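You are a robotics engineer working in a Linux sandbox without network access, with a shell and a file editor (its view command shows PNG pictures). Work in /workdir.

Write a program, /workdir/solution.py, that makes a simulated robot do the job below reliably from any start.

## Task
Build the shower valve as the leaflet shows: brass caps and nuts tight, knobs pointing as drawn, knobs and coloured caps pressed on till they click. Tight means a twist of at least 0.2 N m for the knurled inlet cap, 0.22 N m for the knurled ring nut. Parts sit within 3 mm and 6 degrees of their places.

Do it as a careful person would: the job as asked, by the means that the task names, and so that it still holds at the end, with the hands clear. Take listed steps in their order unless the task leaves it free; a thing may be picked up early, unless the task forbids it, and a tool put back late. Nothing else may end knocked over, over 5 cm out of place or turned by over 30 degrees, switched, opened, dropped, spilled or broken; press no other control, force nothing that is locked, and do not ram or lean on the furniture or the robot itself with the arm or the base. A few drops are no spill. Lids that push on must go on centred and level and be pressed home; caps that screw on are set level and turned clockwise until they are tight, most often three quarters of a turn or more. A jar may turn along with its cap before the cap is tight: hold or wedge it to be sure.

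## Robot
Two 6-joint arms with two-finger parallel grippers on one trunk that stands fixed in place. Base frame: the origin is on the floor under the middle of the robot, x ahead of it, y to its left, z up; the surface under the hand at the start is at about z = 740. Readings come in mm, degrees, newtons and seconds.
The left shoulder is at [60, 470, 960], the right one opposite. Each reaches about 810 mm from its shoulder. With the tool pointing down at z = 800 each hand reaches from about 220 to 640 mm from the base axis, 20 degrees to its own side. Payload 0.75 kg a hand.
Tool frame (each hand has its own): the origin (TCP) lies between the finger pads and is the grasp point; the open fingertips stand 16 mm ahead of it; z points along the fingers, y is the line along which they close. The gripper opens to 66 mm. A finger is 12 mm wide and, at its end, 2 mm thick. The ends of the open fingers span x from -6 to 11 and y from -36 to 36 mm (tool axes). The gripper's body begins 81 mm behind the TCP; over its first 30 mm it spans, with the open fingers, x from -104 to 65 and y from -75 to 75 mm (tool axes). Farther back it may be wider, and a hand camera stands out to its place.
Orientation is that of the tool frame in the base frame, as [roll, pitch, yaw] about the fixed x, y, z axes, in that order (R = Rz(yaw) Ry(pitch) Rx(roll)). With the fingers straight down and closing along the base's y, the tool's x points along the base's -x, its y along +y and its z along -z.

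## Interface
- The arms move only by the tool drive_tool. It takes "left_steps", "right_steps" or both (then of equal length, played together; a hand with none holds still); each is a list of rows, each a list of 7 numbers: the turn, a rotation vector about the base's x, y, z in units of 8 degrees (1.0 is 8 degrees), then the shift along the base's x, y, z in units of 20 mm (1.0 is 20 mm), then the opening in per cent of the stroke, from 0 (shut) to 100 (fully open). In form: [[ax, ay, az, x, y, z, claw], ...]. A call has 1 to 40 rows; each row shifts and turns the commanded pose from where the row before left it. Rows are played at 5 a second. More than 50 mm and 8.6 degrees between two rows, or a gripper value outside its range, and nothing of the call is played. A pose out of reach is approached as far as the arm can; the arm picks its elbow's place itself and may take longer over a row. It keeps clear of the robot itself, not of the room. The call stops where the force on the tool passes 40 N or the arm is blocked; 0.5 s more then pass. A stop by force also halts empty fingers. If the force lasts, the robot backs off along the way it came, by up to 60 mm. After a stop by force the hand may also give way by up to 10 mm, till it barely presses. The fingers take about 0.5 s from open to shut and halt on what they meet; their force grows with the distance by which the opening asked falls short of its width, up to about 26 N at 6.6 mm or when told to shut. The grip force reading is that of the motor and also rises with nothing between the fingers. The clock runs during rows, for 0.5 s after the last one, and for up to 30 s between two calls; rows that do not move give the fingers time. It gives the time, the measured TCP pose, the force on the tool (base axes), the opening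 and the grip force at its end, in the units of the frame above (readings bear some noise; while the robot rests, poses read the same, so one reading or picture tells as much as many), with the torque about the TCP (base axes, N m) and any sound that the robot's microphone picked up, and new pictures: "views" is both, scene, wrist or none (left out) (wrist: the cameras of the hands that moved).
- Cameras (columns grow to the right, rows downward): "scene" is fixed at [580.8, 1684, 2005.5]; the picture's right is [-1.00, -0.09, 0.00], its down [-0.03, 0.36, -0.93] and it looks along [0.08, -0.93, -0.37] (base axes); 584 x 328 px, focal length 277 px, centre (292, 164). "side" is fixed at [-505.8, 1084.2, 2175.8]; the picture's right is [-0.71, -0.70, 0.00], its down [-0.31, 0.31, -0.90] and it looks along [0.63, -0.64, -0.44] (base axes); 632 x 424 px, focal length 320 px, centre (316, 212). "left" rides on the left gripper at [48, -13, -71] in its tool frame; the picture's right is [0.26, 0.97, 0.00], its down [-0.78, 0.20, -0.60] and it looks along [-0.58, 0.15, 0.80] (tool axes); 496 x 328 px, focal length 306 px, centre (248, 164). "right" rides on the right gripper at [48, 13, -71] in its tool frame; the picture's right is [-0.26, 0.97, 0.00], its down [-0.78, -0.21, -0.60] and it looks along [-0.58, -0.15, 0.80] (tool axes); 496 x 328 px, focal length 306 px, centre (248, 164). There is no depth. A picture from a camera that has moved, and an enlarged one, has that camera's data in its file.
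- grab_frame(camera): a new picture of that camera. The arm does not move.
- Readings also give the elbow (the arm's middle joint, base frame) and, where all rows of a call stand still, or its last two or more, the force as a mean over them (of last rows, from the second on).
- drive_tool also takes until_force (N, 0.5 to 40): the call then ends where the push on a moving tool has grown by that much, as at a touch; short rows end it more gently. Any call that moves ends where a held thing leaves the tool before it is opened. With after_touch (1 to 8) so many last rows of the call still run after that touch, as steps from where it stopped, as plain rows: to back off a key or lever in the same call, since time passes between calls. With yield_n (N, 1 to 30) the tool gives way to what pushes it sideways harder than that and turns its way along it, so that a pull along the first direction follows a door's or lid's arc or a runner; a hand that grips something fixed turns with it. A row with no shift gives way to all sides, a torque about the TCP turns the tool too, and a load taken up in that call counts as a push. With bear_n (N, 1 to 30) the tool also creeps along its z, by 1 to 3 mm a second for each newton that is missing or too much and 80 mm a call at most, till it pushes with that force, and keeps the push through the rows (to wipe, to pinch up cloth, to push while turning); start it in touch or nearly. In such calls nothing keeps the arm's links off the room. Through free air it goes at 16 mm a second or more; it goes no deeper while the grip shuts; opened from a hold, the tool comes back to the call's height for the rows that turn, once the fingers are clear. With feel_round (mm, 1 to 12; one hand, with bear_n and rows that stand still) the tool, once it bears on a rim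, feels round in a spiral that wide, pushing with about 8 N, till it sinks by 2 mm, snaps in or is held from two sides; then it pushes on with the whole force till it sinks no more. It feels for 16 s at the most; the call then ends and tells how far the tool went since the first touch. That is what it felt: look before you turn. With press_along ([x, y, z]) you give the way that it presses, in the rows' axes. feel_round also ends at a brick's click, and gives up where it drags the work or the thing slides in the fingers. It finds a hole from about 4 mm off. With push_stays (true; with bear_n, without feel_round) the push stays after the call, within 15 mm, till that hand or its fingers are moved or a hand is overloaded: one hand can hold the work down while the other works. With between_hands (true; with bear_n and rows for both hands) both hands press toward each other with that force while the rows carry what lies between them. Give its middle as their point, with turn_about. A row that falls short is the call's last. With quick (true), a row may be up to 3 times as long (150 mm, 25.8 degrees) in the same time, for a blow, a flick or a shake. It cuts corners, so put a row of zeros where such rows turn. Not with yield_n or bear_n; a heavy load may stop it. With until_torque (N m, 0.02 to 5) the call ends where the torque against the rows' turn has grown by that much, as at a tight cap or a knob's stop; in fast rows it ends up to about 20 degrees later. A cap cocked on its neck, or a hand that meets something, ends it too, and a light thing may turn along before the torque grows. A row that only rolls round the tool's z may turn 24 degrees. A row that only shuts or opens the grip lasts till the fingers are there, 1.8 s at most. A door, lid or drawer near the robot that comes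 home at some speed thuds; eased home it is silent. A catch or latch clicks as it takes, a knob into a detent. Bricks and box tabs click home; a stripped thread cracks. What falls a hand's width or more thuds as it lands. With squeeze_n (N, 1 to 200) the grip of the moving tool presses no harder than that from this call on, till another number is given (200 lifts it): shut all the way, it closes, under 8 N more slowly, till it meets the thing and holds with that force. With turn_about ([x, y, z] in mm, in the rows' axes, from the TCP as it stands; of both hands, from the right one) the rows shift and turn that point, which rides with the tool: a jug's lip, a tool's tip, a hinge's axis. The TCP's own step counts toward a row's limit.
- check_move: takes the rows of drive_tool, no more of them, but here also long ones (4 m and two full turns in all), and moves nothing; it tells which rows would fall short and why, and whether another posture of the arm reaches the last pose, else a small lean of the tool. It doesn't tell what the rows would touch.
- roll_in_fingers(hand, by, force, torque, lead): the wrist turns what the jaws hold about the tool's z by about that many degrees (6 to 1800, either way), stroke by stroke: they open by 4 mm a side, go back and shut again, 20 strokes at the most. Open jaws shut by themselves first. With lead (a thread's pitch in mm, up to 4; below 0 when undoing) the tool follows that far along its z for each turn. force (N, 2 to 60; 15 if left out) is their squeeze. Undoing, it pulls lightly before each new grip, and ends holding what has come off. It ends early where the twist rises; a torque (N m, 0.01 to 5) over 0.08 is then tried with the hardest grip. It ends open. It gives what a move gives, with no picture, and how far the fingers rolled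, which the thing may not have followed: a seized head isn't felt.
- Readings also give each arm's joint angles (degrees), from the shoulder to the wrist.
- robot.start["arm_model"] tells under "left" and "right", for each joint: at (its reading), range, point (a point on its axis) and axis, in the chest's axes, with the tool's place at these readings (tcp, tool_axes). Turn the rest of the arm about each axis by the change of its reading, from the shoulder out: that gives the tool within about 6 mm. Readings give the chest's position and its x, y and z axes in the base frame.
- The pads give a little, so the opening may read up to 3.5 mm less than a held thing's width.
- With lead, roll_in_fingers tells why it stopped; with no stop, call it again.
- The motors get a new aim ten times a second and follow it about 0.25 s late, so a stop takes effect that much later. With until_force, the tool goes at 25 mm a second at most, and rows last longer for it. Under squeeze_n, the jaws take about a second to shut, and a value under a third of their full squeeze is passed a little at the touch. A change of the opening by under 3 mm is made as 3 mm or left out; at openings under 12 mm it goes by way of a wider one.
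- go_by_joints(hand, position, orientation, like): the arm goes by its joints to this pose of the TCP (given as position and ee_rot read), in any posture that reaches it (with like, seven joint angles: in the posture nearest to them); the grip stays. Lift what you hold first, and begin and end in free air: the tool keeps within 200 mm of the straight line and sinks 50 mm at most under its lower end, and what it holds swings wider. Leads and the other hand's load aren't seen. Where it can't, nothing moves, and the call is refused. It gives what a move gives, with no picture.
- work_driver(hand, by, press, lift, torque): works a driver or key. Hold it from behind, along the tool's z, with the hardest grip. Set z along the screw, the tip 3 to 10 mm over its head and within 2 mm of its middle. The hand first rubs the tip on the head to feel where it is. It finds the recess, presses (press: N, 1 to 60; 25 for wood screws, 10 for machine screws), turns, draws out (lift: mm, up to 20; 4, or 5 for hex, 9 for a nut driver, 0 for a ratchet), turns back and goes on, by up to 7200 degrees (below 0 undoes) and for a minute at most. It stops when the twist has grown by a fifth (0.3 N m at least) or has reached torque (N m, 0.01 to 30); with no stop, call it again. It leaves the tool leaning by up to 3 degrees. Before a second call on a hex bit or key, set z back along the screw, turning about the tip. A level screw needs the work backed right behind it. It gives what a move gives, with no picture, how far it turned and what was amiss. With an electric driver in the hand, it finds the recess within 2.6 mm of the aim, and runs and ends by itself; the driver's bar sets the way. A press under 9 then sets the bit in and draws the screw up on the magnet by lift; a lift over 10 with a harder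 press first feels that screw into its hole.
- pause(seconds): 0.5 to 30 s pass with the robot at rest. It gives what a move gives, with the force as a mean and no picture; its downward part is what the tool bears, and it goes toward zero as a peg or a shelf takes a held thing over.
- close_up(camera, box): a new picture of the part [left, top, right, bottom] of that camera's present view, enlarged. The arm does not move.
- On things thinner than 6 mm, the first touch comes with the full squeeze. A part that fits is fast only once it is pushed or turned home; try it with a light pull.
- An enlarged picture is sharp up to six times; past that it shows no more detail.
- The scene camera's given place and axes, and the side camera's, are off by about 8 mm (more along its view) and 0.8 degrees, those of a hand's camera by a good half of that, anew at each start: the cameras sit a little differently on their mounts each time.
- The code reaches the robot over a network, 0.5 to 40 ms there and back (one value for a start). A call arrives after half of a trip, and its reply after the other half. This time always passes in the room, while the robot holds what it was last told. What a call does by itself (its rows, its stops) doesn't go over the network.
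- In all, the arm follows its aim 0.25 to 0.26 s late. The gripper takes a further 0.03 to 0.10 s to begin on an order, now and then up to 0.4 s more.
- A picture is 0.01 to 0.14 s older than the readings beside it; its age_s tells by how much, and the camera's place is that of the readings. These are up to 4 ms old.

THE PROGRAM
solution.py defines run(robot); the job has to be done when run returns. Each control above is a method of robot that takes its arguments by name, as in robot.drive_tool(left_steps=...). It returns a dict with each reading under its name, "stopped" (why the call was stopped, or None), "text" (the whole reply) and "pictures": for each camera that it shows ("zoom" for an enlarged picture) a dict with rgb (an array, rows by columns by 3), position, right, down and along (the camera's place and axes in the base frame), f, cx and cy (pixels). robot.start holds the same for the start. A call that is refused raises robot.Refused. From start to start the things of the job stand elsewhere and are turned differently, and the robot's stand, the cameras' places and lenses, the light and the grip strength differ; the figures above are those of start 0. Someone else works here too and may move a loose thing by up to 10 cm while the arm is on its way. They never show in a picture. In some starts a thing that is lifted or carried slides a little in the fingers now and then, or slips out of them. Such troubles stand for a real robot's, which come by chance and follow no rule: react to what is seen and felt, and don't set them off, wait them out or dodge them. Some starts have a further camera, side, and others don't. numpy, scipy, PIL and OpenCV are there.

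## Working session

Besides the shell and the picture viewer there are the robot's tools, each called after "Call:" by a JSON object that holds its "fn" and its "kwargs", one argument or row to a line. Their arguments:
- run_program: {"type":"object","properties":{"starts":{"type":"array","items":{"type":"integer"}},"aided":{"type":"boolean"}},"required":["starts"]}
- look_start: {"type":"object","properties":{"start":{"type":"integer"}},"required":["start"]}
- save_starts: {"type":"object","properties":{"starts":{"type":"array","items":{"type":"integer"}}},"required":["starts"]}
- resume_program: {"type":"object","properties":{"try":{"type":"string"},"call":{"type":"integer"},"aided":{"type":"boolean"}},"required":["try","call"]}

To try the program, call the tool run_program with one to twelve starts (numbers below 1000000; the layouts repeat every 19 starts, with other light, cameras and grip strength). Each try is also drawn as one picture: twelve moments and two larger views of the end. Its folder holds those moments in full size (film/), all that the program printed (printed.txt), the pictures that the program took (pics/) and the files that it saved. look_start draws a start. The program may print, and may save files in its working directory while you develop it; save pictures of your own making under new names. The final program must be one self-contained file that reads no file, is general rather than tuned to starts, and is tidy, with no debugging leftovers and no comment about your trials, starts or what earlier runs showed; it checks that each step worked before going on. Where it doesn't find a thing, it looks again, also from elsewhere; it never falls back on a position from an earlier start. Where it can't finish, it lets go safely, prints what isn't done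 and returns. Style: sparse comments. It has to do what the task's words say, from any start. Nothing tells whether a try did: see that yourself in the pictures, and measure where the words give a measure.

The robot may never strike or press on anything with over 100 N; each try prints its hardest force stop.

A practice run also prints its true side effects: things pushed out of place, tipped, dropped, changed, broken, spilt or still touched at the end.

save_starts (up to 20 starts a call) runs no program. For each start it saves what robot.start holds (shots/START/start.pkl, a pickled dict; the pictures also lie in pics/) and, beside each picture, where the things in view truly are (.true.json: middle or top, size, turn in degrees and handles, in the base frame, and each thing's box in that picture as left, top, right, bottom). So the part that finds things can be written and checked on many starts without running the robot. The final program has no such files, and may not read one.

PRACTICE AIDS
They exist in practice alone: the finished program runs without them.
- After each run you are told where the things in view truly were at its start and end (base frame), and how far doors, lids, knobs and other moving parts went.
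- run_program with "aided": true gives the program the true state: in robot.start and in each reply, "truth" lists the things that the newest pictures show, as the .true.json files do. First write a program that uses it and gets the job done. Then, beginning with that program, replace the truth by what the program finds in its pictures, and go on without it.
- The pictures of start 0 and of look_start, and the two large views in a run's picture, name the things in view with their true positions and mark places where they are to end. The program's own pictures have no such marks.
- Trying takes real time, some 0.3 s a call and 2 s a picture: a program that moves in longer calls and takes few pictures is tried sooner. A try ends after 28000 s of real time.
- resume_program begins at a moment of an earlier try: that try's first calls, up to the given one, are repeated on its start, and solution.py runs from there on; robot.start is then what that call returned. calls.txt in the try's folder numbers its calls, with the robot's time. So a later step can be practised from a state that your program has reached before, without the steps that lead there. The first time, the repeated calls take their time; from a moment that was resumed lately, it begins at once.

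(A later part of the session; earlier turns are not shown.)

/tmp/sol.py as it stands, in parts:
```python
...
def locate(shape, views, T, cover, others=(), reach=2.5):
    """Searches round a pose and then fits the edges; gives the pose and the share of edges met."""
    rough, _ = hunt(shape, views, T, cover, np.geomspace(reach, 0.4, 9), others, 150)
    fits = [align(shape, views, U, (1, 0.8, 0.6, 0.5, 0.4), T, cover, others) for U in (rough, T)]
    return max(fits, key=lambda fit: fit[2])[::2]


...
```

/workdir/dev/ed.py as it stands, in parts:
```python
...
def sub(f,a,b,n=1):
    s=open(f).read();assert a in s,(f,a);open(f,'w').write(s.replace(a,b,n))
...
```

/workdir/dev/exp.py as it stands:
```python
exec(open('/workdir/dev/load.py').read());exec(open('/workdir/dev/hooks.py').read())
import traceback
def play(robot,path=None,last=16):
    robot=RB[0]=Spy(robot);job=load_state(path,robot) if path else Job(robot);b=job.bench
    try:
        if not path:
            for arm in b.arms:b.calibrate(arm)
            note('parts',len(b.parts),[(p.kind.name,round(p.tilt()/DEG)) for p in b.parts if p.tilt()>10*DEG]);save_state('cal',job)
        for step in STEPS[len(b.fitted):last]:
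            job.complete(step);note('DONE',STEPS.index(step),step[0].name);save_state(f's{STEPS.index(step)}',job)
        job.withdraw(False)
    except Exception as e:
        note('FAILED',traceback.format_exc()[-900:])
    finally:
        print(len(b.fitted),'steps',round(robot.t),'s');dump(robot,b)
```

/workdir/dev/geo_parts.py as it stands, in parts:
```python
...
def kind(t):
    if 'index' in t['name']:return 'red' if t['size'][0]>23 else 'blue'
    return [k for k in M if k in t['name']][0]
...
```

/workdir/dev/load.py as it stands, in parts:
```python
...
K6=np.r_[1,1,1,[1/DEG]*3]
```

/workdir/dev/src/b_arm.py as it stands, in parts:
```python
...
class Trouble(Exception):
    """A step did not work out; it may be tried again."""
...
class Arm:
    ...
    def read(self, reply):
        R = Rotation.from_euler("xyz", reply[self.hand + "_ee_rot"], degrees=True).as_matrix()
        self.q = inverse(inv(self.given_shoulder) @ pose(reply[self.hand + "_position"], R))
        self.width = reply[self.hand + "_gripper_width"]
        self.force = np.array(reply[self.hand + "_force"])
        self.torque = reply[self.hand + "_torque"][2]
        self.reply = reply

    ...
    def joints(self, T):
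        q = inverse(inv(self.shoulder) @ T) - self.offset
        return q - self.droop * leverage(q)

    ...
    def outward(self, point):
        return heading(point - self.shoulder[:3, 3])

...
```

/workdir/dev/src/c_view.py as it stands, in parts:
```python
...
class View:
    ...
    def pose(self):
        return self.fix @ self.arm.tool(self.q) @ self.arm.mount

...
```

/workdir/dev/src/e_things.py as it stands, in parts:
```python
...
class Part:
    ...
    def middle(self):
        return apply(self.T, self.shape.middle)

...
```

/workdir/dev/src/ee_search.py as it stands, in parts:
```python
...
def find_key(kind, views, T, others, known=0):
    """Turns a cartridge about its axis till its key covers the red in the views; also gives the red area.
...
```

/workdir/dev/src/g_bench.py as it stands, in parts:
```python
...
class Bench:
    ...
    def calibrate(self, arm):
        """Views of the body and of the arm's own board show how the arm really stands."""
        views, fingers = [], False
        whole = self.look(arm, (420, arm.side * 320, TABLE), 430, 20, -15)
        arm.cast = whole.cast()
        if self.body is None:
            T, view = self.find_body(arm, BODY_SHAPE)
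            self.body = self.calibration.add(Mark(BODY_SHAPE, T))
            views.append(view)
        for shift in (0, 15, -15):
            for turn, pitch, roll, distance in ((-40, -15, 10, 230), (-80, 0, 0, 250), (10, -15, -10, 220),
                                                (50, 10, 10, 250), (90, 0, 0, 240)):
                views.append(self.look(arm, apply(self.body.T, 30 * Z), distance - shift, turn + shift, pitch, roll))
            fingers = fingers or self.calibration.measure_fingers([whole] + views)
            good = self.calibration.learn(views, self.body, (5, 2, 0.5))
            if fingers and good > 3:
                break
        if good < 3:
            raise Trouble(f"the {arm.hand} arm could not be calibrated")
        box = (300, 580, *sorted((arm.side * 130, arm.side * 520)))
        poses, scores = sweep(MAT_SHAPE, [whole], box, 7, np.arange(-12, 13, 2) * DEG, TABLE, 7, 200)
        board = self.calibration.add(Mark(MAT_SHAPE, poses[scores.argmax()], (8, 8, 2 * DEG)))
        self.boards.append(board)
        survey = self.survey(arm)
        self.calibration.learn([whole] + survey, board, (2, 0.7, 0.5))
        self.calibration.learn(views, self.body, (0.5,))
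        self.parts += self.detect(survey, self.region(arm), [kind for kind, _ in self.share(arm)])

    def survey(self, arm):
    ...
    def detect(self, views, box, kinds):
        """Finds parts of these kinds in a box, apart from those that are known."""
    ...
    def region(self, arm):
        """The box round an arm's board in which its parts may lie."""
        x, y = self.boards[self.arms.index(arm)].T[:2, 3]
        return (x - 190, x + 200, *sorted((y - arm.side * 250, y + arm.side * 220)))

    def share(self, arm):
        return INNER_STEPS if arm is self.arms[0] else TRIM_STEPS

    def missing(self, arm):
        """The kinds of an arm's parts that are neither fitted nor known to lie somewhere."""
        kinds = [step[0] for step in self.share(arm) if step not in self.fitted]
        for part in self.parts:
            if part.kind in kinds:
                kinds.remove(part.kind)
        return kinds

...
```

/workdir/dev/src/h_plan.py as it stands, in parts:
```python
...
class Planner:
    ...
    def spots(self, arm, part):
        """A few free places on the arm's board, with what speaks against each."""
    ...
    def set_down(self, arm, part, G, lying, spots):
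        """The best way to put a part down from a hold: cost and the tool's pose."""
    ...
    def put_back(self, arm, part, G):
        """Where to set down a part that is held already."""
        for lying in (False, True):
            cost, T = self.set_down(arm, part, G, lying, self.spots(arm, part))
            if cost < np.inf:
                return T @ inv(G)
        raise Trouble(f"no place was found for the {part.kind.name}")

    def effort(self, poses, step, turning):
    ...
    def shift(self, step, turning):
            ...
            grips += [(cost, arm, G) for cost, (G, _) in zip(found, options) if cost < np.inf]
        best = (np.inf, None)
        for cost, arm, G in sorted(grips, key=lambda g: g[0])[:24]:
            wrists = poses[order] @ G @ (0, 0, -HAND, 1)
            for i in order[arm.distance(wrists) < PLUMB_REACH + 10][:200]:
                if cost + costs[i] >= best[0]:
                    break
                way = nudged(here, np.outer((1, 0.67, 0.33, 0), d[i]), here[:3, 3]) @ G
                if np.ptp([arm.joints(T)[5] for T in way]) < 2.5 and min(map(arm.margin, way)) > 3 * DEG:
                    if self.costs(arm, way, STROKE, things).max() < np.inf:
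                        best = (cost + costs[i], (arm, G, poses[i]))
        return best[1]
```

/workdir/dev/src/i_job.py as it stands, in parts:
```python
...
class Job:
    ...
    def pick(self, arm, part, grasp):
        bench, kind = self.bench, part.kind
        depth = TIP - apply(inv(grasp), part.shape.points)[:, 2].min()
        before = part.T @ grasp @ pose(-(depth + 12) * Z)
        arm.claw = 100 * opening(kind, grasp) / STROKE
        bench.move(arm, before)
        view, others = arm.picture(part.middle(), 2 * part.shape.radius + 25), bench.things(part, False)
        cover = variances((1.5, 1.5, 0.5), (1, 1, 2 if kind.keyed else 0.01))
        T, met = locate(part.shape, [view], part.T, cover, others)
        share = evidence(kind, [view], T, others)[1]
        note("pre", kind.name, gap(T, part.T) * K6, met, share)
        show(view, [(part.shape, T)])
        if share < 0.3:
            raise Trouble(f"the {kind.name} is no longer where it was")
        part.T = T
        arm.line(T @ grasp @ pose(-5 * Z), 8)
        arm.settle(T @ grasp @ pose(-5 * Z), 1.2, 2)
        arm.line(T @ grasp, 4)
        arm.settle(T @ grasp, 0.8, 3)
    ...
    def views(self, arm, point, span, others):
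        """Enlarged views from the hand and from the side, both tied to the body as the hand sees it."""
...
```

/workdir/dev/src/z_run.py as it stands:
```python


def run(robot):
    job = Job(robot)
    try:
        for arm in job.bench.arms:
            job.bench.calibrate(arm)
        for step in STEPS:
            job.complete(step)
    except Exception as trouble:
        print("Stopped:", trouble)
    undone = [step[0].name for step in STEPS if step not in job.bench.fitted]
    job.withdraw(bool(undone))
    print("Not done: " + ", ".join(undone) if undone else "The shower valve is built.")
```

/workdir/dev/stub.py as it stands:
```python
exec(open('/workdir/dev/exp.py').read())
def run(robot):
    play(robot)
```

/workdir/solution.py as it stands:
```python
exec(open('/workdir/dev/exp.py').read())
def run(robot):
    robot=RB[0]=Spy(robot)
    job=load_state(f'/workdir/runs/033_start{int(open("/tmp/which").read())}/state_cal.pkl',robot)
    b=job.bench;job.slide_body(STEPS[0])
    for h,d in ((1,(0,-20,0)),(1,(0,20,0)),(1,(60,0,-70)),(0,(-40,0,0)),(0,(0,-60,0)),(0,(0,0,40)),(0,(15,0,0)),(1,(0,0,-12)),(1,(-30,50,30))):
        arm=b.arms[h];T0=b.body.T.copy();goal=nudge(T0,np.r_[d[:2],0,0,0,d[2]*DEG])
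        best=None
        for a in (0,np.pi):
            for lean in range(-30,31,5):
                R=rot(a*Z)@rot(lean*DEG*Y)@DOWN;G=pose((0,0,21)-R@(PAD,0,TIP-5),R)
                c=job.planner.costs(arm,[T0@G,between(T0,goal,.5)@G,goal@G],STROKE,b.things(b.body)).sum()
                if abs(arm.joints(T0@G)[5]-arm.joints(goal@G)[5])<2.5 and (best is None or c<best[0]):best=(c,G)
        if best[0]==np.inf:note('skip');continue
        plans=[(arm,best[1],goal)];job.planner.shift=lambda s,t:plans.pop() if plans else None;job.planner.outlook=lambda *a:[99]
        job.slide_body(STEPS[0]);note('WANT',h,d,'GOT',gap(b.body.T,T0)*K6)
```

View /tmp/m.png

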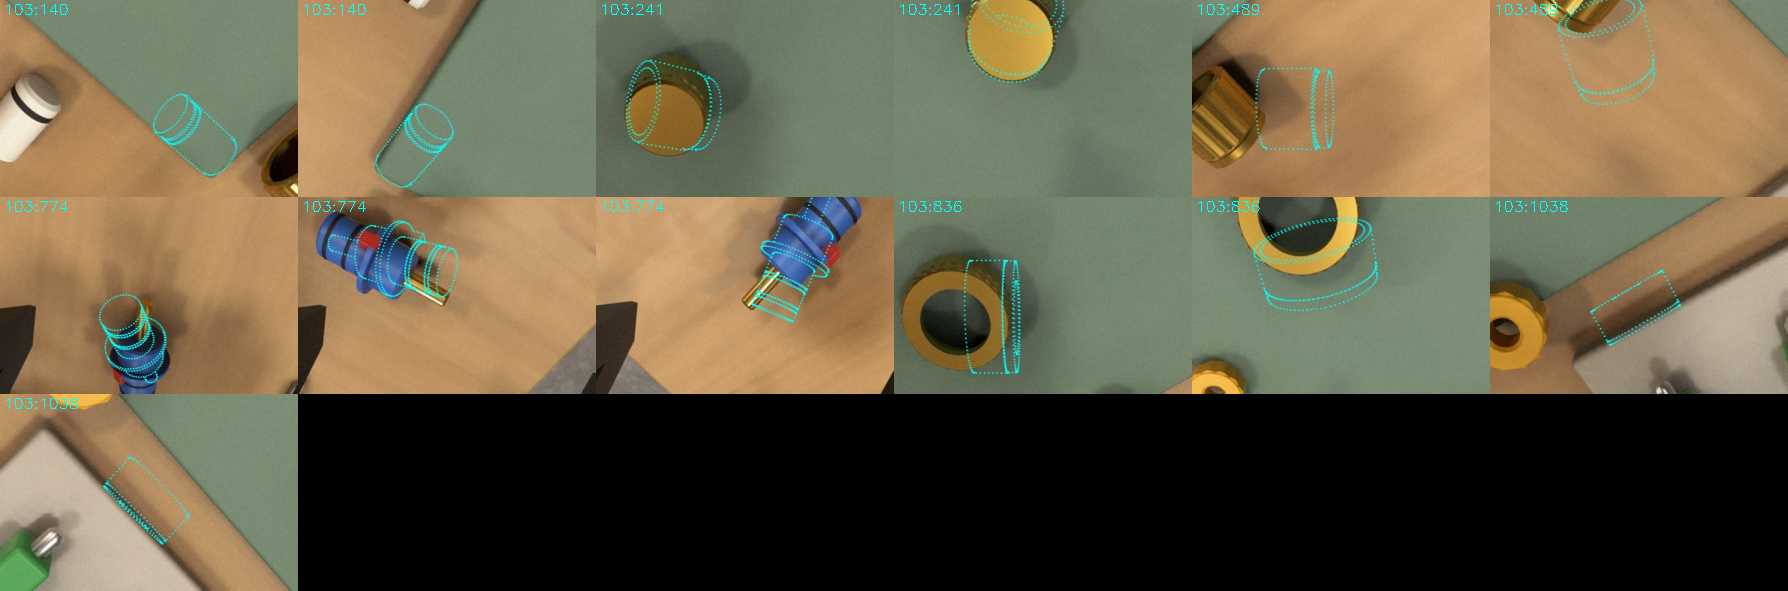

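```bash
cd /workdir/dev; cat > /tmp/e1.py <<'EOF'
exec(open('/workdir/dev/ed.py').read())
sub('g_bench.py','''        """Views of the body and of the arm's own board show how the arm really stands."""''','''        """Views of the body and of the arm's own board show how the arm really stands; gives the board's views."""''')
sub('g_bench.py','''        self.parts += self.detect(survey, self.region(arm), [kind for kind, _ in self.share(arm)])
''','''        return survey

    def take_stock(self):
        """Calibrates both arms and then finds the parts in their views."""
        surveys = [self.calibrate(arm) for arm in self.arms]
        for arm in self.arms:
            self.parts += self.detect(surveys.pop(0), self.region(arm), self.missing(arm))
''')
sub('z_run.py','''        for arm in job.bench.arms:
            job.bench.calibrate(arm)
''','''        job.bench.take_stock()
''')
sub('../exp.py','for arm in b.arms:b.calibrate(arm)','b.take_stock()')
sub('h_plan.py','''                if np.ptp([arm.joints(T)[5] for T in way]) < 2.5 and min(map(arm.margin, way)) > 3 * DEG:
''','''                rolls = np.array([arm.joints(T)[5] for T in way])
                if np.ptp(rolls) < 2.5 and abs(rolls[0]) < 155 * DEG and min(map(arm.margin, way)) > 3 * DEG:
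''')
sub('h_plan.py','''        for lying in (False, True):
            cost, T = self.set_down(arm, part, G, lying, self.spots(arm, part))
            if cost < np.inf:
                return T @ inv(G)
        raise Trouble(f"no place was found for the {part.kind.name}")
''','''        spots = self.spots(arm, part)
        for lying in (False, True):
            cost, T = self.set_down(arm, part, G, lying, spots)
            if cost < np.inf:
                return T @ inv(G)
        place = spots[0][0] if spots else part.middle()
        return pose(place, rot(arm.outward(place) * Z) @ DOWN) @ inv(G)
''')
sub('i_job.py','''        T, met = locate(part.shape, [view], part.T, cover, others)
''','''        T = locate(part.shape, [view], part.T, cover, others)[0]
''')
sub('i_job.py','gap(T, part.T) * K6, met, share)','gap(T, part.T) * K6, share)')
EOF
python /tmp/e1.py; cat src/f_calib.py | sed -n 1,115p; cp stub.py ../solution.py
```

```text
# ------------------------------------------------------------- calibration


class Mark:
    """A flat-standing thing of known shape (the body or a board) that the arms are calibrated on."""

    def __init__(self, shape, T, doubt=(40, 40, 8 * DEG)):
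        self.shape, self.doubt = shape, np.array(doubt)
        self.first = np.array([T[0, 3], T[1, 3], heading(T[:, 0])])
        self.T = T


class Calibration:
    """Finds joint offsets, camera mounts, shoulder places and the marks' places together."""

    DOUBT = np.r_[[2.5 * DEG] * 6, [0.3 * DEG] * 3, [5.0] * 3, [0.5 * DEG] * 3, [3.0] * 3, [0.25 * DEG] * 3]

    def __init__(self, arms):
        self.arms, self.marks, self.sightings = arms, [], []
        self.doubt = np.tile(self.DOUBT, 2)
        self.x = np.zeros(len(self.doubt))
        self.cover = np.eye(len(self.x))

    def add(self, mark):
        self.marks.append(mark)
        self.doubt, self.x = np.r_[self.doubt, mark.doubt], np.r_[self.x, 0, 0, 0]
        self.cover = np.pad(self.cover, (0, 3)) + np.diag(np.r_[np.zeros(len(self.cover)), 1, 1, 1])
        self.use(self.x)
        return mark

    def use(self, x):
        x = x * self.doubt
        for arm, v in zip(self.arms, x[:42].reshape(2, 21)):
            arm.offset, arm.droop = v[:6], np.array([0, v[6], v[7], 0, v[8], 0])
            arm.mount = nudge(arm.given_mount, v[9:15])
            arm.shoulder = nudge(arm.given_shoulder, v[15:])
        for mark, v in zip(self.marks, x[42:].reshape(-1, 3)):
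            v = mark.first + v
            mark.T = pose((v[0], v[1], TABLE), axis_turn(2, v[2]))

    @staticmethod
    def seen(arm, q, mark):
        """Where a mark should be in the camera's frame; without a mark, the fingers."""
        return inv(arm.mount) if mark is None else inv(arm.tool(q) @ arm.mount) @ mark.T

    def slopes(self, arm, q, mark, camera):
        """The mark's pose as a camera would have it, and how that varies with the unknowns."""
        T = camera @ self.seen(arm, q, mark)
        first = 21 * self.arms.index(arm)
        which = list(range(first, first + 21))
        if mark is not None:
            which += [42 + 3 * self.marks.index(mark) + k for k in range(3)]
        J = np.zeros((6, len(self.x)))
        for k in which:
            self.use(self.x + 1e-3 * (np.arange(len(self.x)) == k))
            J[:, k] = 1e3 * gap(camera @ self.seen(arm, q, mark), T)
        self.use(self.x)
        return T, J

    def solve(self):
        for _ in range(5):
            H, g = np.eye(len(self.x)), -self.x
            for arm, q, mark, camera, T, info, J in self.sightings:
                r = gap(T, camera @ self.seen(arm, q, mark))
                J = np.pad(J, ((0, 0), (0, len(g) - J.shape[1])))
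                weighed = J.T @ info / (1 + r @ info @ r / 16)
                H, g = H + weighed @ J, g + weighed @ r
            self.cover = np.linalg.inv(H)
            self.x = self.x + self.cover @ g
            self.use(self.x)

    def measure(self, view, mark, shape, slack=0.4, others=()):
        """Fits a mark in a view and learns from it; tells whether it was there."""
        camera = view.pose()
        guess, J = self.slopes(view.arm, view.q, mark, camera)
        cover = J @ self.cover @ J.T + variances(slack, slack / 3)
        T, doubt = guess, np.sqrt(np.trace(cover[:3, :3]))
        if doubt > 3:
            blurs = np.geomspace(min(doubt, 10), 1.0, 15)
            T, _ = max((hunt(shape, [view], guess, k * cover, blurs, others, 240) for k in (0.6, 1.5)),
                       key=lambda found: found[1])
        T, info, met = align(shape, [view], T, (2.5, 2, 1.5, 1, 1, 0.7), T, 6 * cover, others)
        self.note(view, mark, met, gap(T, guess), doubt)
        r = gap(T, guess)
        if met < 0.25 or r @ np.linalg.solve(cover, r) > 45:
            return False
        info = np.linalg.solve(np.eye(6) + info @ variances(0.25, 0.09), info)
        self.sightings.append((view.arm, view.q, mark, camera, T, (info + info.T) / 2, J))
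        self.solve()
        return True

    def measure_fingers(self, views):
        """The fingers stay dark while all else changes; their outline places the camera."""
        last = views[-1]
        rgb = np.uint8(np.percentile([view.rgb for view in views], 70, axis=0))
        view = View({"rgb": rgb, "f": last.f, "cx": last.centre[0], "cy": last.centre[1]}, last.arm)
        view.cache["lab"] = np.dstack([np.clip(view.lab()[..., 0], 20, 45)] * 3)
        view.cache["clear"] = np.pad(np.ones(SIZE[::-1] - 4, np.uint8), 2)
        parts = ((0.08, 1), (0.15, 0.75), (0.08, 1)) * 2
        lines = [(a + s * (b - a), a + t * (b - a))
                 for (a, b), (s, t) in zip(finger_edges(last.width).reshape(6, 2, 3), parts)]
        shape = Shape([(0, 0, 0, 0.5, 0, 1, CHROME)], lines=lines, spacing=0.8)
        return self.measure(view, None, shape)

    def learn(self, views, mark, slacks):
        """Fits views to a mark in ever finer rounds; tells how many of them showed it."""
        for slack in slacks:
            for view in views:
                self.sightings = [s for s in self.sightings if s[1] is not view.q or s[2] is not mark]
                self.measure(view, mark, mark.shape, slack)
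        return sum(s[1] is view.q and s[2] is mark for s in self.sightings for view in views)

    def note(self, *a):
        pass
```

Call:
{"fn": "run_program", "kwargs": {
  "starts": [111,112,113,117,119,120,121,124],
  "aided": true
}}

```text
start 111: the program ran to its end; ended at 1604 s after 1227 calls; force stops 0; side effects: none; picture: runs/036_start111/film.png
truly, at the start (base frame, mm): shower valve body middle [410.0, -30.0, 770.0], turned -26.0 degrees; check valve insert middle [539.0, 194.0, 747.0], turned -68.0 degrees; chrome sleeve middle [355.0, -262.0, 770.0], turned -86.0 degrees; check valve insert middle [376.0, 309.0, 760.0], turned 16.0 degrees; chrome sleeve middle [360.0, -342.0, 770.0], turned -86.0 degrees; thermostat cartridge middle [315.0, 350.0, 780.0], turned -111.0 degrees; flow cartridge middle [436.0, 355.0, 780.0], turned 115.0 degrees; stop ring middle [523.0, 338.0, 749.0], turned -6.0 degrees; cover plate middle [450.0, -335.0, 760.0], turned -86.0 degrees; knurled inlet cap middle [247.0, 359.0, 760.0], turned 84.0 degrees; knurled inlet cap middle [476.0, 154.0, 760.0], turned 80.0 degrees; knurled ring nut middle [360.0, 169.0, 756.0], turned 94.0 degrees; knurled ring nut middle [279.0, 274.0, 756.0], turned -159.0 degrees; temperature knob middle [371.0, -401.0, 764.0], turned -92.0 degrees; lever knob middle [277.0, -376.0, 764.0], turned 104.0 degrees; index cap middle [291.0, -460.0, 755.0], turned 131.0 degrees
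truly, at the end (base frame, mm): shower valve body middle [333.0, -65.0, 770.0], turned -6.0 degrees; chrome sleeve middle [370.0, -75.0, 797.0], turned -73.0 degrees; chrome sleeve middle [295.0, -66.0, 797.0], turned -77.0 degrees; thermostat cartridge middle [295.0, -65.0, 807.0], turned -5.0 degrees; flow cartridge middle [371.0, -74.0, 807.0], turned -7.0 degrees; stop ring middle [295.0, -65.0, 823.0], turned -72.0 degrees; cover plate middle [332.0, -71.0, 792.0], turned -6.0 degrees; knurled inlet cap middle [434.0, -81.0, 782.0], turned 22.0 degrees; knurled inlet cap middle [231.0, -58.0, 782.0], turned 63.0 degrees; knurled ring nut middle [371.0, -74.0, 800.0], turned 51.0 degrees; knurled ring nut middle [295.0, -65.0, 800.0], turned 154.0 degrees; temperature knob middle [294.0, -68.0, 837.0], turned -6.0 degrees; lever knob middle [370.0, -85.0, 837.0], turned -5.0 degrees; index cap middle [295.0, -65.0, 853.0], turned 176.0 degrees; index cap middle [371.0, -74.0, 853.0], turned -20.0 degrees; valve trim board middle [360.0, -342.0, 748.0], turned -86.0 degrees
16 steps 1604 s

start 112: the program ran to its end; ended at 1506 s after 1101 calls; force stops 0; side effects: none; picture: runs/036_start112/film.png
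truly, at the start (base frame, mm): shower valve body middle [412.0, 101.0, 770.0], turned 168.0 degrees; check valve insert middle [508.0, 401.0, 760.0], turned -117.0 degrees; chrome sleeve middle [432.0, -64.0, 770.0], turned 20.0 degrees; chrome sleeve middle [427.0, -147.0, 770.0], turned -145.0 degrees; thermostat cartridge middle [430.0, 409.0, 780.0], turned 73.0 degrees; flow cartridge middle [291.0, 527.0, 780.0], turned -112.0 degrees; stop ring middle [503.0, 362.0, 753.0], turned -29.0 degrees; cover plate middle [518.0, -181.0, 760.0], turned -92.0 degrees; knurled inlet cap middle [301.0, 474.0, 760.0], turned -138.0 degrees; knurled ring nut middle [454.0, 547.0, 756.0], turned -113.0 degrees; knurled ring nut middle [450.0, 354.0, 756.0], turned -84.0 degrees; temperature knob middle [339.0, -55.0, 764.0], turned -41.0 degrees; lever knob middle [410.0, -229.0, 764.0], turned 36.0 degrees; valve parts board middle [406.0, 451.0, 744.0], turned -90.0 degrees; valve trim board middle [428.0, -179.0, 748.0], turned -92.0 degrees; green plug middle [624.0, 457.0, 754.0], turned -90.0 degrees
truly, at the end (base frame, mm): shower valve body middle [369.0, 24.0, 770.0], turned 166.0 degrees; chrome sleeve middle [407.0, 20.0, 797.0], turned 16.0 degrees; chrome sleeve middle [333.0, 38.0, 797.0], turned -117.0 degrees; thermostat cartridge middle [407.0, 19.0, 807.0], turned 167.0 degrees; flow cartridge middle [333.0, 37.0, 807.0], turned 165.0 degrees; stop ring middle [407.0, 20.0, 823.0], turned -108.0 degrees; cover plate middle [370.0, 30.0, 792.0], turned 166.0 degrees; knurled inlet cap middle [271.0, 53.0, 782.0], turned -52.0 degrees; knurled inlet cap middle [469.0, 4.0, 782.0], turned 130.0 degrees; knurled ring nut middle [407.0, 19.0, 800.0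], turned 148.0 degrees; knurled ring nut middle [333.0, 38.0, 800.0], turned -168.0 degrees; temperature knob middle [407.0, 21.0, 837.0], turned 165.0 degrees; lever knob middle [336.0, 47.0, 837.0], turned 164.0 degrees; index cap middle [407.0, 19.0, 853.0], turned -79.0 degrees; index cap middle [333.0, 37.0, 853.0], turned 34.0 degrees; valve parts board middle [406.0, 451.0, 744.0], turned -90.0 degrees
16 steps 1506 s

start 113: the program ran to its end; ended at 1568 s after 1137 calls; force stops 0; side effects: none; picture: runs/036_start113/film.png
truly, at the start (base frame, mm): shower valve body middle [526.0, -10.0, 770.0], turned -76.0 degrees; check valve insert middle [359.0, 210.0, 760.0], turned 169.0 degrees; chrome sleeve middle [431.0, -469.0, 768.0], turned -119.0 degrees; check valve insert middle [533.0, 174.0, 760.0], turned -35.0 degrees; chrome sleeve middle [479.0, -198.0, 768.0], turned -123.0 degrees; thermostat cartridge middle [454.0, 339.0, 780.0], turned 17.0 degrees; flow cartridge middle [546.0, 297.0, 780.0], turned -107.0 degrees; stop ring middle [287.0, 231.0, 753.0], turned -171.0 degrees; cover plate middle [516.0, -336.0, 760.0], turned -93.0 degrees; knurled inlet cap middle [316.0, 345.0, 760.0], turned -5.0 degrees; knurled inlet cap middle [451.0, 210.0, 760.0], turned 135.0 degrees; knurled ring nut middle [382.0, 361.0, 756.0], turned 147.0 degrees; knurled ring nut middle [373.0, 293.0, 756.0], turned 122.0 degrees; temperature knob middle [335.0, -220.0, 764.0], turned 42.0 degrees; lever knob middle [337.0, -327.0, 764.0], turned -93.0 degrees; index cap middle [335.0, -438.0, 755.0], turned -159.0 degrees
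truly, at the end (base frame, mm): shower valve body middle [313.0, -53.0, 770.0], turned -74.0 degrees; check valve insert middle [336.0, -152.0, 778.0], turned 36.0 degrees; chrome sleeve middle [297.0, -18.0, 797.0], turned -20.0 degrees; chrome sleeve middle [318.0, -91.0, 797.0], turned -120.0 degrees; thermostat cartridge middle [298.0, -18.0, 807.0], turned -75.0 degrees; flow cartridge middle [318.0, -90.0, 807.0], turned -75.0 degrees; stop ring middle [298.0, -18.0, 823.0], turned -162.0 degrees; cover plate middle [308.0, -55.0, 792.0], turned -74.0 degrees; knurled inlet cap middle [281.0, 44.0, 782.0], turned -69.0 degrees; knurled inlet cap middle [336.0, -152.0, 782.0], turned 98.0 degrees; knurled ring nut middle [298.0, -17.0, 800.0], turned 130.0 degrees; knurled ring nut middle [318.0, -90.0, 800.0], turned 120.0 degrees; temperature knob middle [296.0, -18.0, 837.0], turned -76.0 degrees; lever knob middle [308.0, -93.0, 837.0], turned -75.0 degrees; index cap middle [298.0, -18.0, 853.0], turned -101.0 degrees; index cap middle [318.0, -90.0, 853.0], turned -39.0 degrees
16 steps 1568 s

start 117: the program ran to its end; ended at 1436 s after 1015 calls; force stops 0; side effects: none; picture: runs/036_start117/film.png
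truly, at the start (base frame, mm): shower valve body middle [480.0, 37.0, 770.0], turned -82.0 degrees; check valve insert middle [593.0, 301.0, 760.0], turned 95.0 degrees; chrome sleeve middle [415.0, -397.0, 770.0], turned -163.0 degrees; check valve insert middle [476.0, 372.0, 760.0], turned 26.0 degrees; chrome sleeve middle [600.0, -171.0, 767.0], turned 7.0 degrees; thermostat cartridge middle [427.0, 355.0, 780.0], turned -95.0 degrees; flow cartridge middle [533.0, 292.0, 780.0], turned -101.0 degrees; cover plate middle [558.0, -302.0, 760.0], turned -95.0 degrees; knurled inlet cap middle [577.0, 231.0, 760.0], turned -166.0 degrees; knurled inlet cap middle [422.0, 203.0, 760.0], turned 145.0 degrees; knurled ring nut middle [395.0, 295.0, 756.0], turned 27.0 degrees; knurled ring nut middle [495.0, 453.0, 755.0], turned -101.0 degrees; temperature knob middle [476.0, -229.0, 764.0], turned -124.0 degrees; lever knob middle [362.0, -292.0, 764.0], turned -16.0 degrees; index cap middle [336.0, -174.0, 749.0], turned 107.0 degrees; valve parts board middle [480.0, 325.0, 744.0], turned -90.0 degrees
truly, at the end (base frame, mm): shower valve body middle [417.0, -63.0, 770.0], turned -22.0 degrees; chrome sleeve middle [379.0, -53.0, 797.0], turned -124.0 degrees; chrome sleeve middle [449.0, -81.0, 797.0], turned 9.0 degrees; thermostat cartridge middle [380.0, -53.0, 807.0], turned -22.0 degrees; flow cartridge middle [450.0, -81.0, 807.0], turned -22.0 degrees; cover plate middle [413.0, -68.0, 792.0], turned -22.0 degrees; knurled inlet cap middle [510.0, -104.0, 782.0], turned 167.0 degrees; knurled ring nut middle [380.0, -53.0, 800.0], turned 83.0 degrees; knurled ring nut middle [450.0, -81.0, 800.0], turned -142.0 degrees; temperature knob middle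 [379.0, -55.0, 837.0], turned -22.0 degrees; lever knob middle [446.0, -91.0, 837.0], turned -22.0 degrees; index cap middle [380.0, -53.0, 853.0], turned 21.0 degrees; index cap middle [450.0, -81.0, 853.0], turned 96.0 degrees; valve parts board middle [480.0, 325.0, 744.0], turned -90.0 degrees; valve trim board middle [468.0, -294.0, 748.0], turned -95.0 degrees; red plug middle [674.0, -443.0, 754.0], turned -90.0 degrees
16 steps 1436 s

start 119: the program ran to its end; ended at 1686 s after 1240 calls; force stops 0; side effects: none; picture: runs/036_start119/film.png
truly, at the start (base frame, mm): shower valve body middle [413.0, -16.0, 770.0], turned -27.0 degrees; chrome sleeve middle [450.0, -198.0, 768.0], turned -56.0 degrees; check valve insert middle [342.0, 228.0, 760.0], turned -147.0 degrees; chrome sleeve middle [397.0, -306.0, 770.0], turned -176.0 degrees; thermostat cartridge middle [554.0, 380.0, 780.0], turned -88.0 degrees; flow cartridge middle [561.0, 273.0, 780.0], turned 1.0 degrees; stop ring middle [533.0, 152.0, 753.0], turned 127.0 degrees; cover plate middle [508.0, -330.0, 760.0], turned -85.0 degrees; knurled inlet cap middle [383.0, 154.0, 760.0], turned -50.0 degrees; knurled inlet cap middle [273.0, 267.0, 754.0], turned -178.0 degrees; knurled ring nut middle [445.0, 354.0, 756.0], turned -88.0 degrees; knurled ring nut middle [316.0, 179.0, 756.0], turned -85.0 degrees; temperature knob middle [331.0, -265.0, 764.0], turned -85.0 degrees; lever knob middle [329.0, -346.0, 764.0], turned -85.0 degrees; index cap middle [335.0, -470.0, 755.0], turned -20.0 degrees; valve parts board middle [430.0, 275.0, 744.0], turned -90.0 degrees
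truly, at the end (base frame, mm): shower valve body middle [313.0, -75.0, 770.0], turned 81.0 degrees; chrome sleeve middle [323.0, -38.0, 797.0], turned -57.0 degrees; check valve insert middle [302.0, -176.0, 778.0], turned -85.0 degrees; chrome sleeve middle [311.0, -113.0, 797.0], turned -140.0 degrees; thermostat cartridge middle [312.0, -113.0, 807.0], turned 82.0 degrees; flow cartridge middle [323.0, -38.0, 807.0], turned 82.0 degrees; stop ring middle [311.0, -112.0, 823.0], turned 100.0 degrees; cover plate middle [317.0, -76.0, 792.0], turned 81.0 degrees; knurled inlet cap middle [302.0, -176.0, 782.0], turned -52.0 degrees; knurled inlet cap middle [333.0, 25.0, 782.0], turned 29.0 degrees; temperature knob middle [314.0, -113.0, 837.0], turned 81.0 degrees; lever knob middle [334.0, -40.0, 837.0], turned 80.0 degrees; index cap middle [312.0, -113.0, 853.0], turned 43.0 degrees; index cap middle [323.0, -38.0, 853.0], turned 41.0 degrees; valve trim board middle [418.0, -338.0, 748.0], turned -85.0 degrees; valve parts board middle [430.0, 275.0, 744.0], turned -90.0 degrees
16 steps 1686 s

start 120: the program ran to its end; ended at 1731 s after 1253 calls; force stops 1, the hardest at 41 N; side effects: none; picture: runs/036_start120/film.png
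truly, at the start (base frame, mm): shower valve body middle [493.0, 65.0, 770.0], turned -119.0 degrees; chrome sleeve middle [465.0, -122.0, 770.0], turned -162.0 degrees; chrome sleeve middle [431.0, -245.0, 770.0], turned -89.0 degrees; thermostat cartridge middle [554.0, 375.0, 780.0], turned 93.0 degrees; flow cartridge middle [468.0, 201.0, 755.0], turned -18.0 degrees; stop ring middle [449.0, 383.0, 753.0], turned -145.0 degrees; cover plate middle [521.0, -244.0, 760.0], turned -89.0 degrees; knurled inlet cap middle [398.0, 321.0, 760.0], turned -112.0 degrees; knurled inlet cap middle [574.0, 511.0, 758.0], turned -25.0 degrees; knurled ring nut middle [384.0, 498.0, 756.0], turned 137.0 degrees; knurled ring nut middle [561.0, 258.0, 753.0], turned -173.0 degrees; temperature knob middle [546.0, -125.0, 764.0], turned -12.0 degrees; lever knob middle [343.0, -246.0, 764.0], turned -89.0 degrees; index cap middle [439.0, -345.0, 755.0], turned 72.0 degrees; valve parts board middle [430.0, 383.0, 744.0], turned -88.0 degrees; valve trim board middle [431.0, -245.0, 748.0], turned -89.0 degrees
truly, at the end (base frame, mm): shower valve body middle [400.0, -54.0, 770.0], turned -179.0 degrees; chrome sleeve middle [437.0, -49.0, 797.0], turned -160.0 degrees; chrome sleeve middle [361.0, -51.0, 797.0], turned -74.0 degrees; thermostat cartridge middle [438.0, -49.0, 807.0], turned -179.0 degrees; flow cartridge middle [361.0, -51.0, 807.0], turned 179.0 degrees; stop ring middle [437.0, -49.0, 823.0], turned 149.0 degrees; cover plate middle [398.0, -51.0, 792.0], turned -179.0 degrees; knurled inlet cap middle [502.0, -47.0, 782.0], turned -166.0 degrees; knurled inlet cap middle [298.0, -52.0, 782.0], turned 165.0 degrees; knurled ring nut middle [438.0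, -49.0, 800.0], turned 56.0 degrees; knurled ring nut middle [362.0, -50.0, 800.0], turned 163.0 degrees; temperature knob middle [438.0, -47.0, 837.0], turned -179.0 degrees; lever knob middle [361.0, -40.0, 837.0], turned -179.0 degrees; index cap middle [438.0, -49.0, 853.0], turned 89.0 degrees; index cap middle [361.0, -51.0, 853.0], turned 103.0 degrees; valve parts board middle [431.0, 383.0, 744.0], turned -88.0 degrees
16 steps 1731 s

start 121: the program ran to its end; ended at 1578 s after 1129 calls; force stops 0; side effects: none; picture: runs/036_start121/film.png
truly, at the start (base frame, mm): shower valve body middle [437.0, -52.0, 770.0], turned -36.0 degrees; check valve insert middle [392.0, 267.0, 760.0], turned -4.0 degrees; chrome sleeve middle [434.0, -464.0, 770.0], turned 6.0 degrees; check valve insert middle [268.0, 184.0, 747.0], turned 93.0 degrees; chrome sleeve middle [416.0, -319.0, 770.0], turned 50.0 degrees; thermostat cartridge middle [470.0, 385.0, 780.0], turned 137.0 degrees; flow cartridge middle [415.0, 155.0, 780.0], turned 77.0 degrees; stop ring middle [554.0, 305.0, 753.0], turned -32.0 degrees; cover plate middle [517.0, -364.0, 760.0], turned -90.0 degrees; knurled inlet cap middle [360.0, 127.0, 754.0], turned 10.0 degrees; knurled inlet cap middle [484.0, 268.0, 760.0], turned 12.0 degrees; knurled ring nut middle [335.0, 352.0, 756.0], turned 44.0 degrees; knurled ring nut middle [311.0, 283.0, 756.0], turned 36.0 degrees; temperature knob middle [295.0, -258.0, 764.0], turned -169.0 degrees; lever knob middle [338.0, -364.0, 764.0], turned -90.0 degrees; index cap middle [375.0, -419.0, 755.0], turned 83.0 degrees
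truly, at the end (base frame, mm): shower valve body middle [365.0, -124.0, 770.0], turned 25.0 degrees; chrome sleeve middle [401.0, -112.0, 797.0], turned 61.0 degrees; chrome sleeve middle [332.0, -144.0, 797.0], turned 89.0 degrees; thermostat cartridge middle [333.0, -144.0, 807.0], turned 27.0 degrees; flow cartridge middle [402.0, -111.0, 807.0], turned 24.0 degrees; stop ring middle [332.0, -144.0, 823.0], turned -69.0 degrees; cover plate middle [367.0, -128.0, 792.0], turned 26.0 degrees; knurled inlet cap middle [459.0, -84.0, 782.0], turned -33.0 degrees; knurled inlet cap middle [275.0, -171.0, 782.0], turned -56.0 degrees; knurled ring nut middle [401.0, -111.0, 800.0], turned 6.0 degrees; temperature knob middle [334.0, -147.0, 837.0], turned 26.0 degrees; lever knob middle [406.0, -121.0, 837.0], turned 27.0 degrees; index cap middle [333.0, -144.0, 853.0], turned 124.0 degrees; index cap middle [402.0, -111.0, 853.0], turned 175.0 degrees; valve trim board middle [427.0, -364.0, 748.0], turned -90.0 degrees; valve parts board middle [430.0, 275.0, 744.0], turned -90.0 degrees
16 steps 1578 s

start 124: the program ran to its end; ended at 1717 s after 1266 calls; force stops 0; side effects: none; picture: runs/036_start124/film.png
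truly, at the start (base frame, mm): shower valve body middle [422.0, 48.0, 770.0], turned -168.0 degrees; chrome sleeve middle [288.0, -192.0, 770.0], turned 106.0 degrees; chrome sleeve middle [365.0, -247.0, 770.0], turned -79.0 degrees; thermostat cartridge middle [506.0, 375.0, 780.0], turned -48.0 degrees; flow cartridge middle [487.0, 511.0, 754.0], turned 55.0 degrees; stop ring middle [402.0, 390.0, 753.0], turned 87.0 degrees; cover plate middle [470.0, -285.0, 760.0], turned -90.0 degrees; knurled inlet cap middle [220.0, 308.0, 754.0], turned -173.0 degrees; knurled inlet cap middle [503.0, 218.0, 760.0], turned -172.0 degrees; knurled ring nut middle [359.0, 285.0, 756.0], turned 98.0 degrees; knurled ring nut middle [376.0, 213.0, 756.0], turned -59.0 degrees; temperature knob middle [352.0, -424.0, 761.0], turned -22.0 degrees; lever knob middle [291.0, -285.0, 764.0], turned -90.0 degrees; index cap middle [465.0, -153.0, 747.0], turned -172.0 degrees; valve parts board middle [380.0, 325.0, 744.0], turned -90.0 degrees; blue plug middle [572.0, 441.0, 754.0], turned -90.0 degrees
truly, at the end (base frame, mm): shower valve body middle [330.0, -85.0, 770.0], turned -170.0 degrees; check valve insert middle [429.0, -64.0, 778.0], turned -124.0 degrees; chrome sleeve middle [366.0, -75.0, 797.0], turned 108.0 degrees; check valve insert middle [228.0, -98.0, 778.0], turned 121.0 degrees; chrome sleeve middle [291.0, -88.0, 797.0], turned -61.0 degrees; thermostat cartridge middle [366.0, -75.0, 807.0], turned -169.0 degrees; flow cartridge middle [292.0, -88.0, 807.0], turned -170.0 degrees; stop ring middle [366.0, -75.0, 823.0], turned 19.0 degrees; cover plate middle [328.0, -81.0, 792.0], turned -170.0 degrees; knurled inlet cap middle [228.0, -98.0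, 782.0], turned 20.0 degrees; knurled inlet cap middle [429.0, -64.0, 782.0], turned 112.0 degrees; knurled ring nut middle [291.0, -87.0, 800.0], turned 32.0 degrees; knurled ring nut middle [366.0, -75.0, 800.0], turned -116.0 degrees; temperature knob middle [365.0, -73.0, 837.0], turned -168.0 degrees; lever knob middle [290.0, -77.0, 837.0], turned -170.0 degrees; index cap middle [292.0, -88.0, 853.0], turned -97.0 degrees
16 steps 1717 s
```

```bash
cd /workdir/dev; for s in 111 112 113 117 119 120 121 124; do echo "== $s"; grep -E "TROUBLE|SEARCH|STOP.*(limit|blocked|left the)" ../runs/036_start$s/log.txt | sed 's/  */ /g' | cut -c1-140; grep -E " screw " ../runs/036_start$s/log.txt | sed 's/  */ /g;s/\([0-9]\.[0-9][0-9]\)[0-9]*/\1/g;s/^\[\([0-9]*\) t[0-9]*\] screw//' | tr '\n' ';'; echo; grep -E " press " ../runs/036_start$s/log.txt | tail -4 | awk '{print $NF}' | tr '\n' ' '; echo; done
```

```text
== 111
 1088.7 [0.21 0.24 0.25 0.2 ] ; 0.0 [0.29 0.3 ] ; 1092.75 [0.24 0.29 0.3 ] ; 1111.98 [0.33] ; 1095.25 [0.35] ;
snap snap snap snap 
== 112
 1108.92 [0.25 0.3 ] ; 1120.75 [0.21 0.32] ; 1097.54 [0.34] ; 1110.86 [0.33] ;
snap snap snap snap 
== 113
[87 t153] TROUBLE Trouble('the check valve is no longer where it was') 
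[96 t166] SEARCH check valve 0
 1145.11 [0.22 0.32] ; 1083.22 [0.24 0.29] ; 1082.77 [0.32] ; 1090.48 [0.33] ;
snap snap snap snap 
== 117
 1082.7 [0.21 0.3 ] ; 1140.22 [0.28 0.32] ; 1093.49 [0.24 0.4 ] ; 1082.27 [0.32] ;
snap snap snap snap 
== 119
[1030 t1422] STOP drive_tool stopped in row 6 (right hand): the held thing left the tool; the commanded pose is now the measured one
[1030 t1422] TROUBLE Trouble('a part slipped out of the fingers') 
 1206.49 [0.24 0.31] ; 1082.14 [0.22 0.2 0.29] ; 1091.22 [0.31] ; 1092.61 [0.33] ;
snap snap snap snap 
== 120
[129 t206] TROUBLE Trouble('the check valve is no longer where it was') 
[138 t221] SEARCH check valve 0
[656 t852] STOP drive_tool stopped in row 1 (left hand): the force on the tool passed its limit at 41 N (the readings are from after the 
[666 t868] SEARCH flow cartridge 0
[693 t918] TROUBLE Trouble('the grip on the flow cartridge failed') 
 1086.92 [0.26 0.26 0.3 ] ; 1093.6 [0.23 0.23 0.3 ] ; 1081.89 [0.34] ; 1084.78 [0.33] ;
snap snap snap snap 
== 121
[567 t757] SEARCH thermostat cartridge 0
 1094.62 [0.27 0.22 0.35] ; 1095.56 [0.29] ; 1090.05 [0.48] ; 1092.66 [0.31] ;
snap snap snap snap 
== 124
[92 t166] STOP drive_tool stopped in row 10 (left hand): the held thing left the tool; the commanded pose is now the measured one
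[92 t166] TROUBLE Trouble('a part slipped out of the fingers') 
[105 t179] SEARCH check valve 0
[168 t258] SEARCH check valve 0
 1105.85 [0.2 0.21 0.31] ; 1082.83 [0.19 0.28 0.3 ] ; 1087.04 [0.17 0.33] ; 1095.27 [0.32] ;
snap snap snap snap 
```

```bash
cd /workdir/dev; cat build.py; cat ../runs/036_start120/printed.txt | head -20; ls ../runs/036_start120/film
```

```text
# strips the dev-only statements and writes one file
import ast,glob,sys,re,builtins
src=''.join(open(f).read() for f in sorted(glob.glob('/workdir/dev/src/*.py')));lines=src.split('\n');drop=set()
def dev(n):
    t=ast.unparse(n)
    if isinstance(n,ast.FunctionDef):return n.name=='note'
    if isinstance(n,ast.For):return all(dev(b) for b in n.body)
    if isinstance(n,(ast.Expr,ast.Assign)):return bool(re.match(r'(note\(|show\(|self\.note\(|log\.|log = |text = |self\.guesses|\(?part\.score)',t))
for n in ast.walk(ast.parse(src)):
    if isinstance(n,ast.stmt) and dev(n):drop|=set(range(n.lineno-1,n.end_lineno))
out='\n'.join(l for i,l in enumerate(lines) if i not in drop)
out=re.sub(r'\n{3,}(?=    |# ---)','\n\n',out);out=re.sub(r'\n{4,}','\n\n\n',out);out=re.sub(r'(\n    [^\n]*\n)\n(# ---)',r'\1\n\n\2',out).rstrip()+'\n'
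tree=ast.parse(out);open(sys.argv[1] if len(sys.argv)>1 else '/workdir/solution.py','w').write(out)
loads={n.id for n in ast.walk(tree) if isinstance(n,ast.Name) and isinstance(n.ctx,ast.Load)}|{n.attr for n in ast.walk(tree) if isinstance(n,ast.Attribute) and isinstance(n.ctx,ast.Load)}
stores={n.id for n in ast.walk(tree) if isinstance(n,ast.Name) and isinstance(n.ctx,ast.Store)}|{n.name for n in ast.walk(tree) if isinstance(n,(ast.FunctionDef,ast.ClassDef,ast.ExceptHandler))}|{n.arg for n in ast.walk(tree) if isinstance(n,ast.arg)}|{a.asname or a.name for n in ast.walk(tree) if isinstance(n,(ast.Import,ast.ImportFrom)) for a in n.names}
attrs={n.attr for n in ast.walk(tree) if isinstance(n,ast.Attribute) and isinstance(n.ctx,ast.Store)}
print(len(out.split('\n')),'lines; unused',sorted(map(str,(stores|attrs)-loads-{'_','run','__init__'})),'undefined',{n.id for n in ast.walk(tree) if isinstance(n,ast.Name)}-stores-set(dir(builtins)),'long',sum(len(l)>120 for l in out.split('\n')))
for f in ast.walk(tree):
    if isinstance(f,ast.FunctionDef):
        N=[n for n in ast.walk(f) if isinstance(n,ast.Name)];u=({n.id for n in N if isinstance(n.ctx,ast.Store)}|{a.arg for a in f.args.args})-{n.id for n in N if isinstance(n.ctx,ast.Load)}-{'_','self'}
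        if u:print(f.name,u)
16 steps 1731 s
00_0s.png
01_49s.png
02_117s.png
03_189s.png
04_272s.png
05_420s.png
06_579s.png
07_833s.png
08_980s.png
09_1214s.png
10_1431s.png
11_1731s.png
```

```bash
cd /workdir/dev; ./lg 036_start120 "body|HEARD|follow" 190 | awk '$1>=630 && $1<=725' | head -40; echo; ./lg 036_start124 "body|follow" 190 | awk '$1>=78 && $1<=185' | head -30; echo;  ./lg 036_start121 "body|HEARD|follow" 190 | awk '$1>=560 && $1<=585' | head
```

```text
631 held [0.28 0.26 -0.14 -0.13 -0.03 0.02] 0.36 23.8
638 insert 35.93 [-0.3 0.4 65.2]F1/1 [-0.2 -0. 62.3]F-0/1 [-0.1 -1. 55.1]F0/2 p2 [-0.6 -0. 46.4]F8/0 p2 [-0.8 0.1 42.3]F13/6 p4 [-0.7 -0.1 39.3]F12/3 p7 [-0.6 -0.2 35.9]F11/1 
643 key 14.77
643 MEASURE thermostat cartridge [-38.45 -0.18 35.84] 0.69 0.24 0.44 [0.46 0.62 0.61 0.63] [(425, 115, 809, -152, 1, 776.0)]
655 press 2:35.3F14/1 8:34.9F13/1 13:34.8F21/5 18:34.8F27/4 22:34.8F29/8 26:34.8F29/7 30:34.7F38/11 
656 STOP drive_tool stopped in row 1 (left hand): the force on the tool passed its limit at 41 N (the readings are from after the 
660 key 13.51
660 MEASURE thermostat cartridge [-38.32 0.11 34.32] 0.71 -0.66 0.42 [0.55 0.53 0.58 0.6] [(425, 115, 808, -152, 0, 775.0)]
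660 DONE 4 thermostat cartridge
660 effort 5.02 None
666 key 0 -96.21
666 inspect flow cartridge [450.74 213.89 756.78] 90.45 -0.13 []
666 SEARCH flow cartridge 0
682 key 37.82 -31.85
682 inspect flow cartridge [445.64 208.68 754.66] 108.14 0.66 []
682 plan flow cartridge 108.14 inf False
682 restand 24.42 100.0 [339.88 281.28 774.41]
684 pre flow cartridge [0.65 0.25 0.07 0.18 0.01 -0.38] 0.6
691 grip 30.8 [0.21 -0.73 -1.17 0.59 -0.02 0.05] [-3.3 2.2 1.1]
693 TROUBLE Trouble('the grip on the flow cartridge failed') 
698 effort 4.99 None
704 key 52.84 -34.66
704 inspect flow cartridge [442.93 209.24 754.55] 108.01 0.64 []
704 plan flow cartridge 108.01 inf False
704 restand 24.46 95.0 [347.4 280.04 775.3]
706 pre flow cartridge [0.01 0.9 -0.01 0.07 0.22 -0.26] 0.48
711 grip 23.5 [-1.35 -0.8 1.35 0.38 -0.28 -0.08] [3.2 -2.9 0.6]
714 slid? [0.19 0.03 -0.5] 0.42 0.4
714 held [2.81 0.55 0.51 0.43 -3.29 0.9] 0.42 23.5
716 set down [0.2 -0.7 1.2] [-0.53 0.52 0.15 0.11 0.38 0.1]
717 set down [-0.7 0.6 5.3] [-0.17 0.31 -1.09 0.3 0.17 -0.38]

79 effort 3.67 None
83 inspect check valve [235.68 454. 752.4] 0.01 0.79 [(237, 454, 752, -175, 0, 740.0)]
83 plan check valve 0.01 0.91 5.0
85 pre check valve [-1.05 0.07 0.55 -0.11 0.94 -0.] 0.64
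89 grip 13.2 [0.01 -0.25 0.17 -0.07 0.26 -0.13] [-1.7 0.9 2.3]
92 STOP drive_tool stopped in row 10 (left hand): the held thing left the tool; the commanded pose is now the measured one
92 TROUBLE Trouble('a part slipped out of the fingers') 
101 MEASURE check valve [-101.22 -2.06 40.19] 1.15 0.03 0.06 [-0.77 0.24 -0.46 0.06] []
101 effort 3.7 None
105 inspect check valve [406.01 241.68 760.97] 150.01 -0.04 []
105 SEARCH check valve 0
119 inspect check valve [262.18 202.62 760.37] 0.01 0.81 [(264, 204, 760, -72, 0, 748.0)]
119 plan check valve 0.01 0.3 0.0
121 pre check valve [-0.56 0.18 0.42 0.08 1.23 -0.] 0.74
128 grip 13.2 [-0.08 0.55 -1.18 0.28 -0.36 -0.12] [0.1 -0.1 -0.3]
131 held [0.56 -0.22 -0.83 -0.02 -0.09 -0.] 0.5 13.2
134 held [-0.81 0.18 0.52 -0.49 -1.64 0.] 0.41 13.2
142 insert 34.66 [-1.4 1.1 42.9]F0/5 [1.2 0.2 42.3]F1/2 [2.3 -0.5 39.8]F9/2 W [-0.4 -0.2 36.4]F5/1 p2 [0.5 -0.2 35.1]F9/9 p2 [0.5 -0.2 34.9]F11/4 p4 [0.5 -0.3 34.8]F11/6 p7 [0.6 -0.2 34.7]F1
147 MEASURE check valve [-102.23 0.54 34.13] 0.61 104.99 0.33 [0.77 0.81 0.49 0.72] [(418, 143, 786, -96, 1, 774.0)]
159 press 2:33.7F16/2 8:30.6F19/2 13:29.8F20/1 18:28.2F21/1 22:27.3F23/5 26:26.9F24/4 30:26.6F29/6 
164 MEASURE check valve [-102.1 -0.45 27.08] 2.56 104.92 0.37 [0.78 0.8 0.5 0.81] [(417, 144, 779, -96, 6, 766.0)]
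164 DONE 0 check valve
164 effort 3.68 None
168 inspect check valve [251.12 206.05 745.13] 76.89 0.08 []
168 SEARCH check valve 0
182 inspect check valve [381.32 321.38 759.98] 0.01 0.85 [(382, 322, 760, 168, 0, 748.0)]
182 plan check valve 0.01 0.24 0.0
184 pre check valve [-0.46 0.15 0.43 -0.02 -0.2 0.] 0.86

561 MEASURE inlet cap [101.9 -0.41 30.51] 1.1 -0.48 0.33 [0.8 0.79 0.77 0.47] [(467, 94, 782, -34, 0, 770.0)]
561 DONE 3 inlet cap
561 effort 5.57 None
567 key 0 -152.68
567 inspect thermostat cartridge [464.38 367.56 776.48] 150.31 -0.13 []
567 SEARCH thermostat cartridge 0
583 key 32.36 148.36
583 inspect thermostat cartridge [466.5 320.33 781.69] 0.01 0.58 [(464, 328, 780, 154, 0, 748.0)]
583 plan thermostat cartridge 0.01 0.23 0.0
585 pre thermostat cartridge [0.18 -0.18 -0.55 0.22 -0.19 -0.02] 0.71
```

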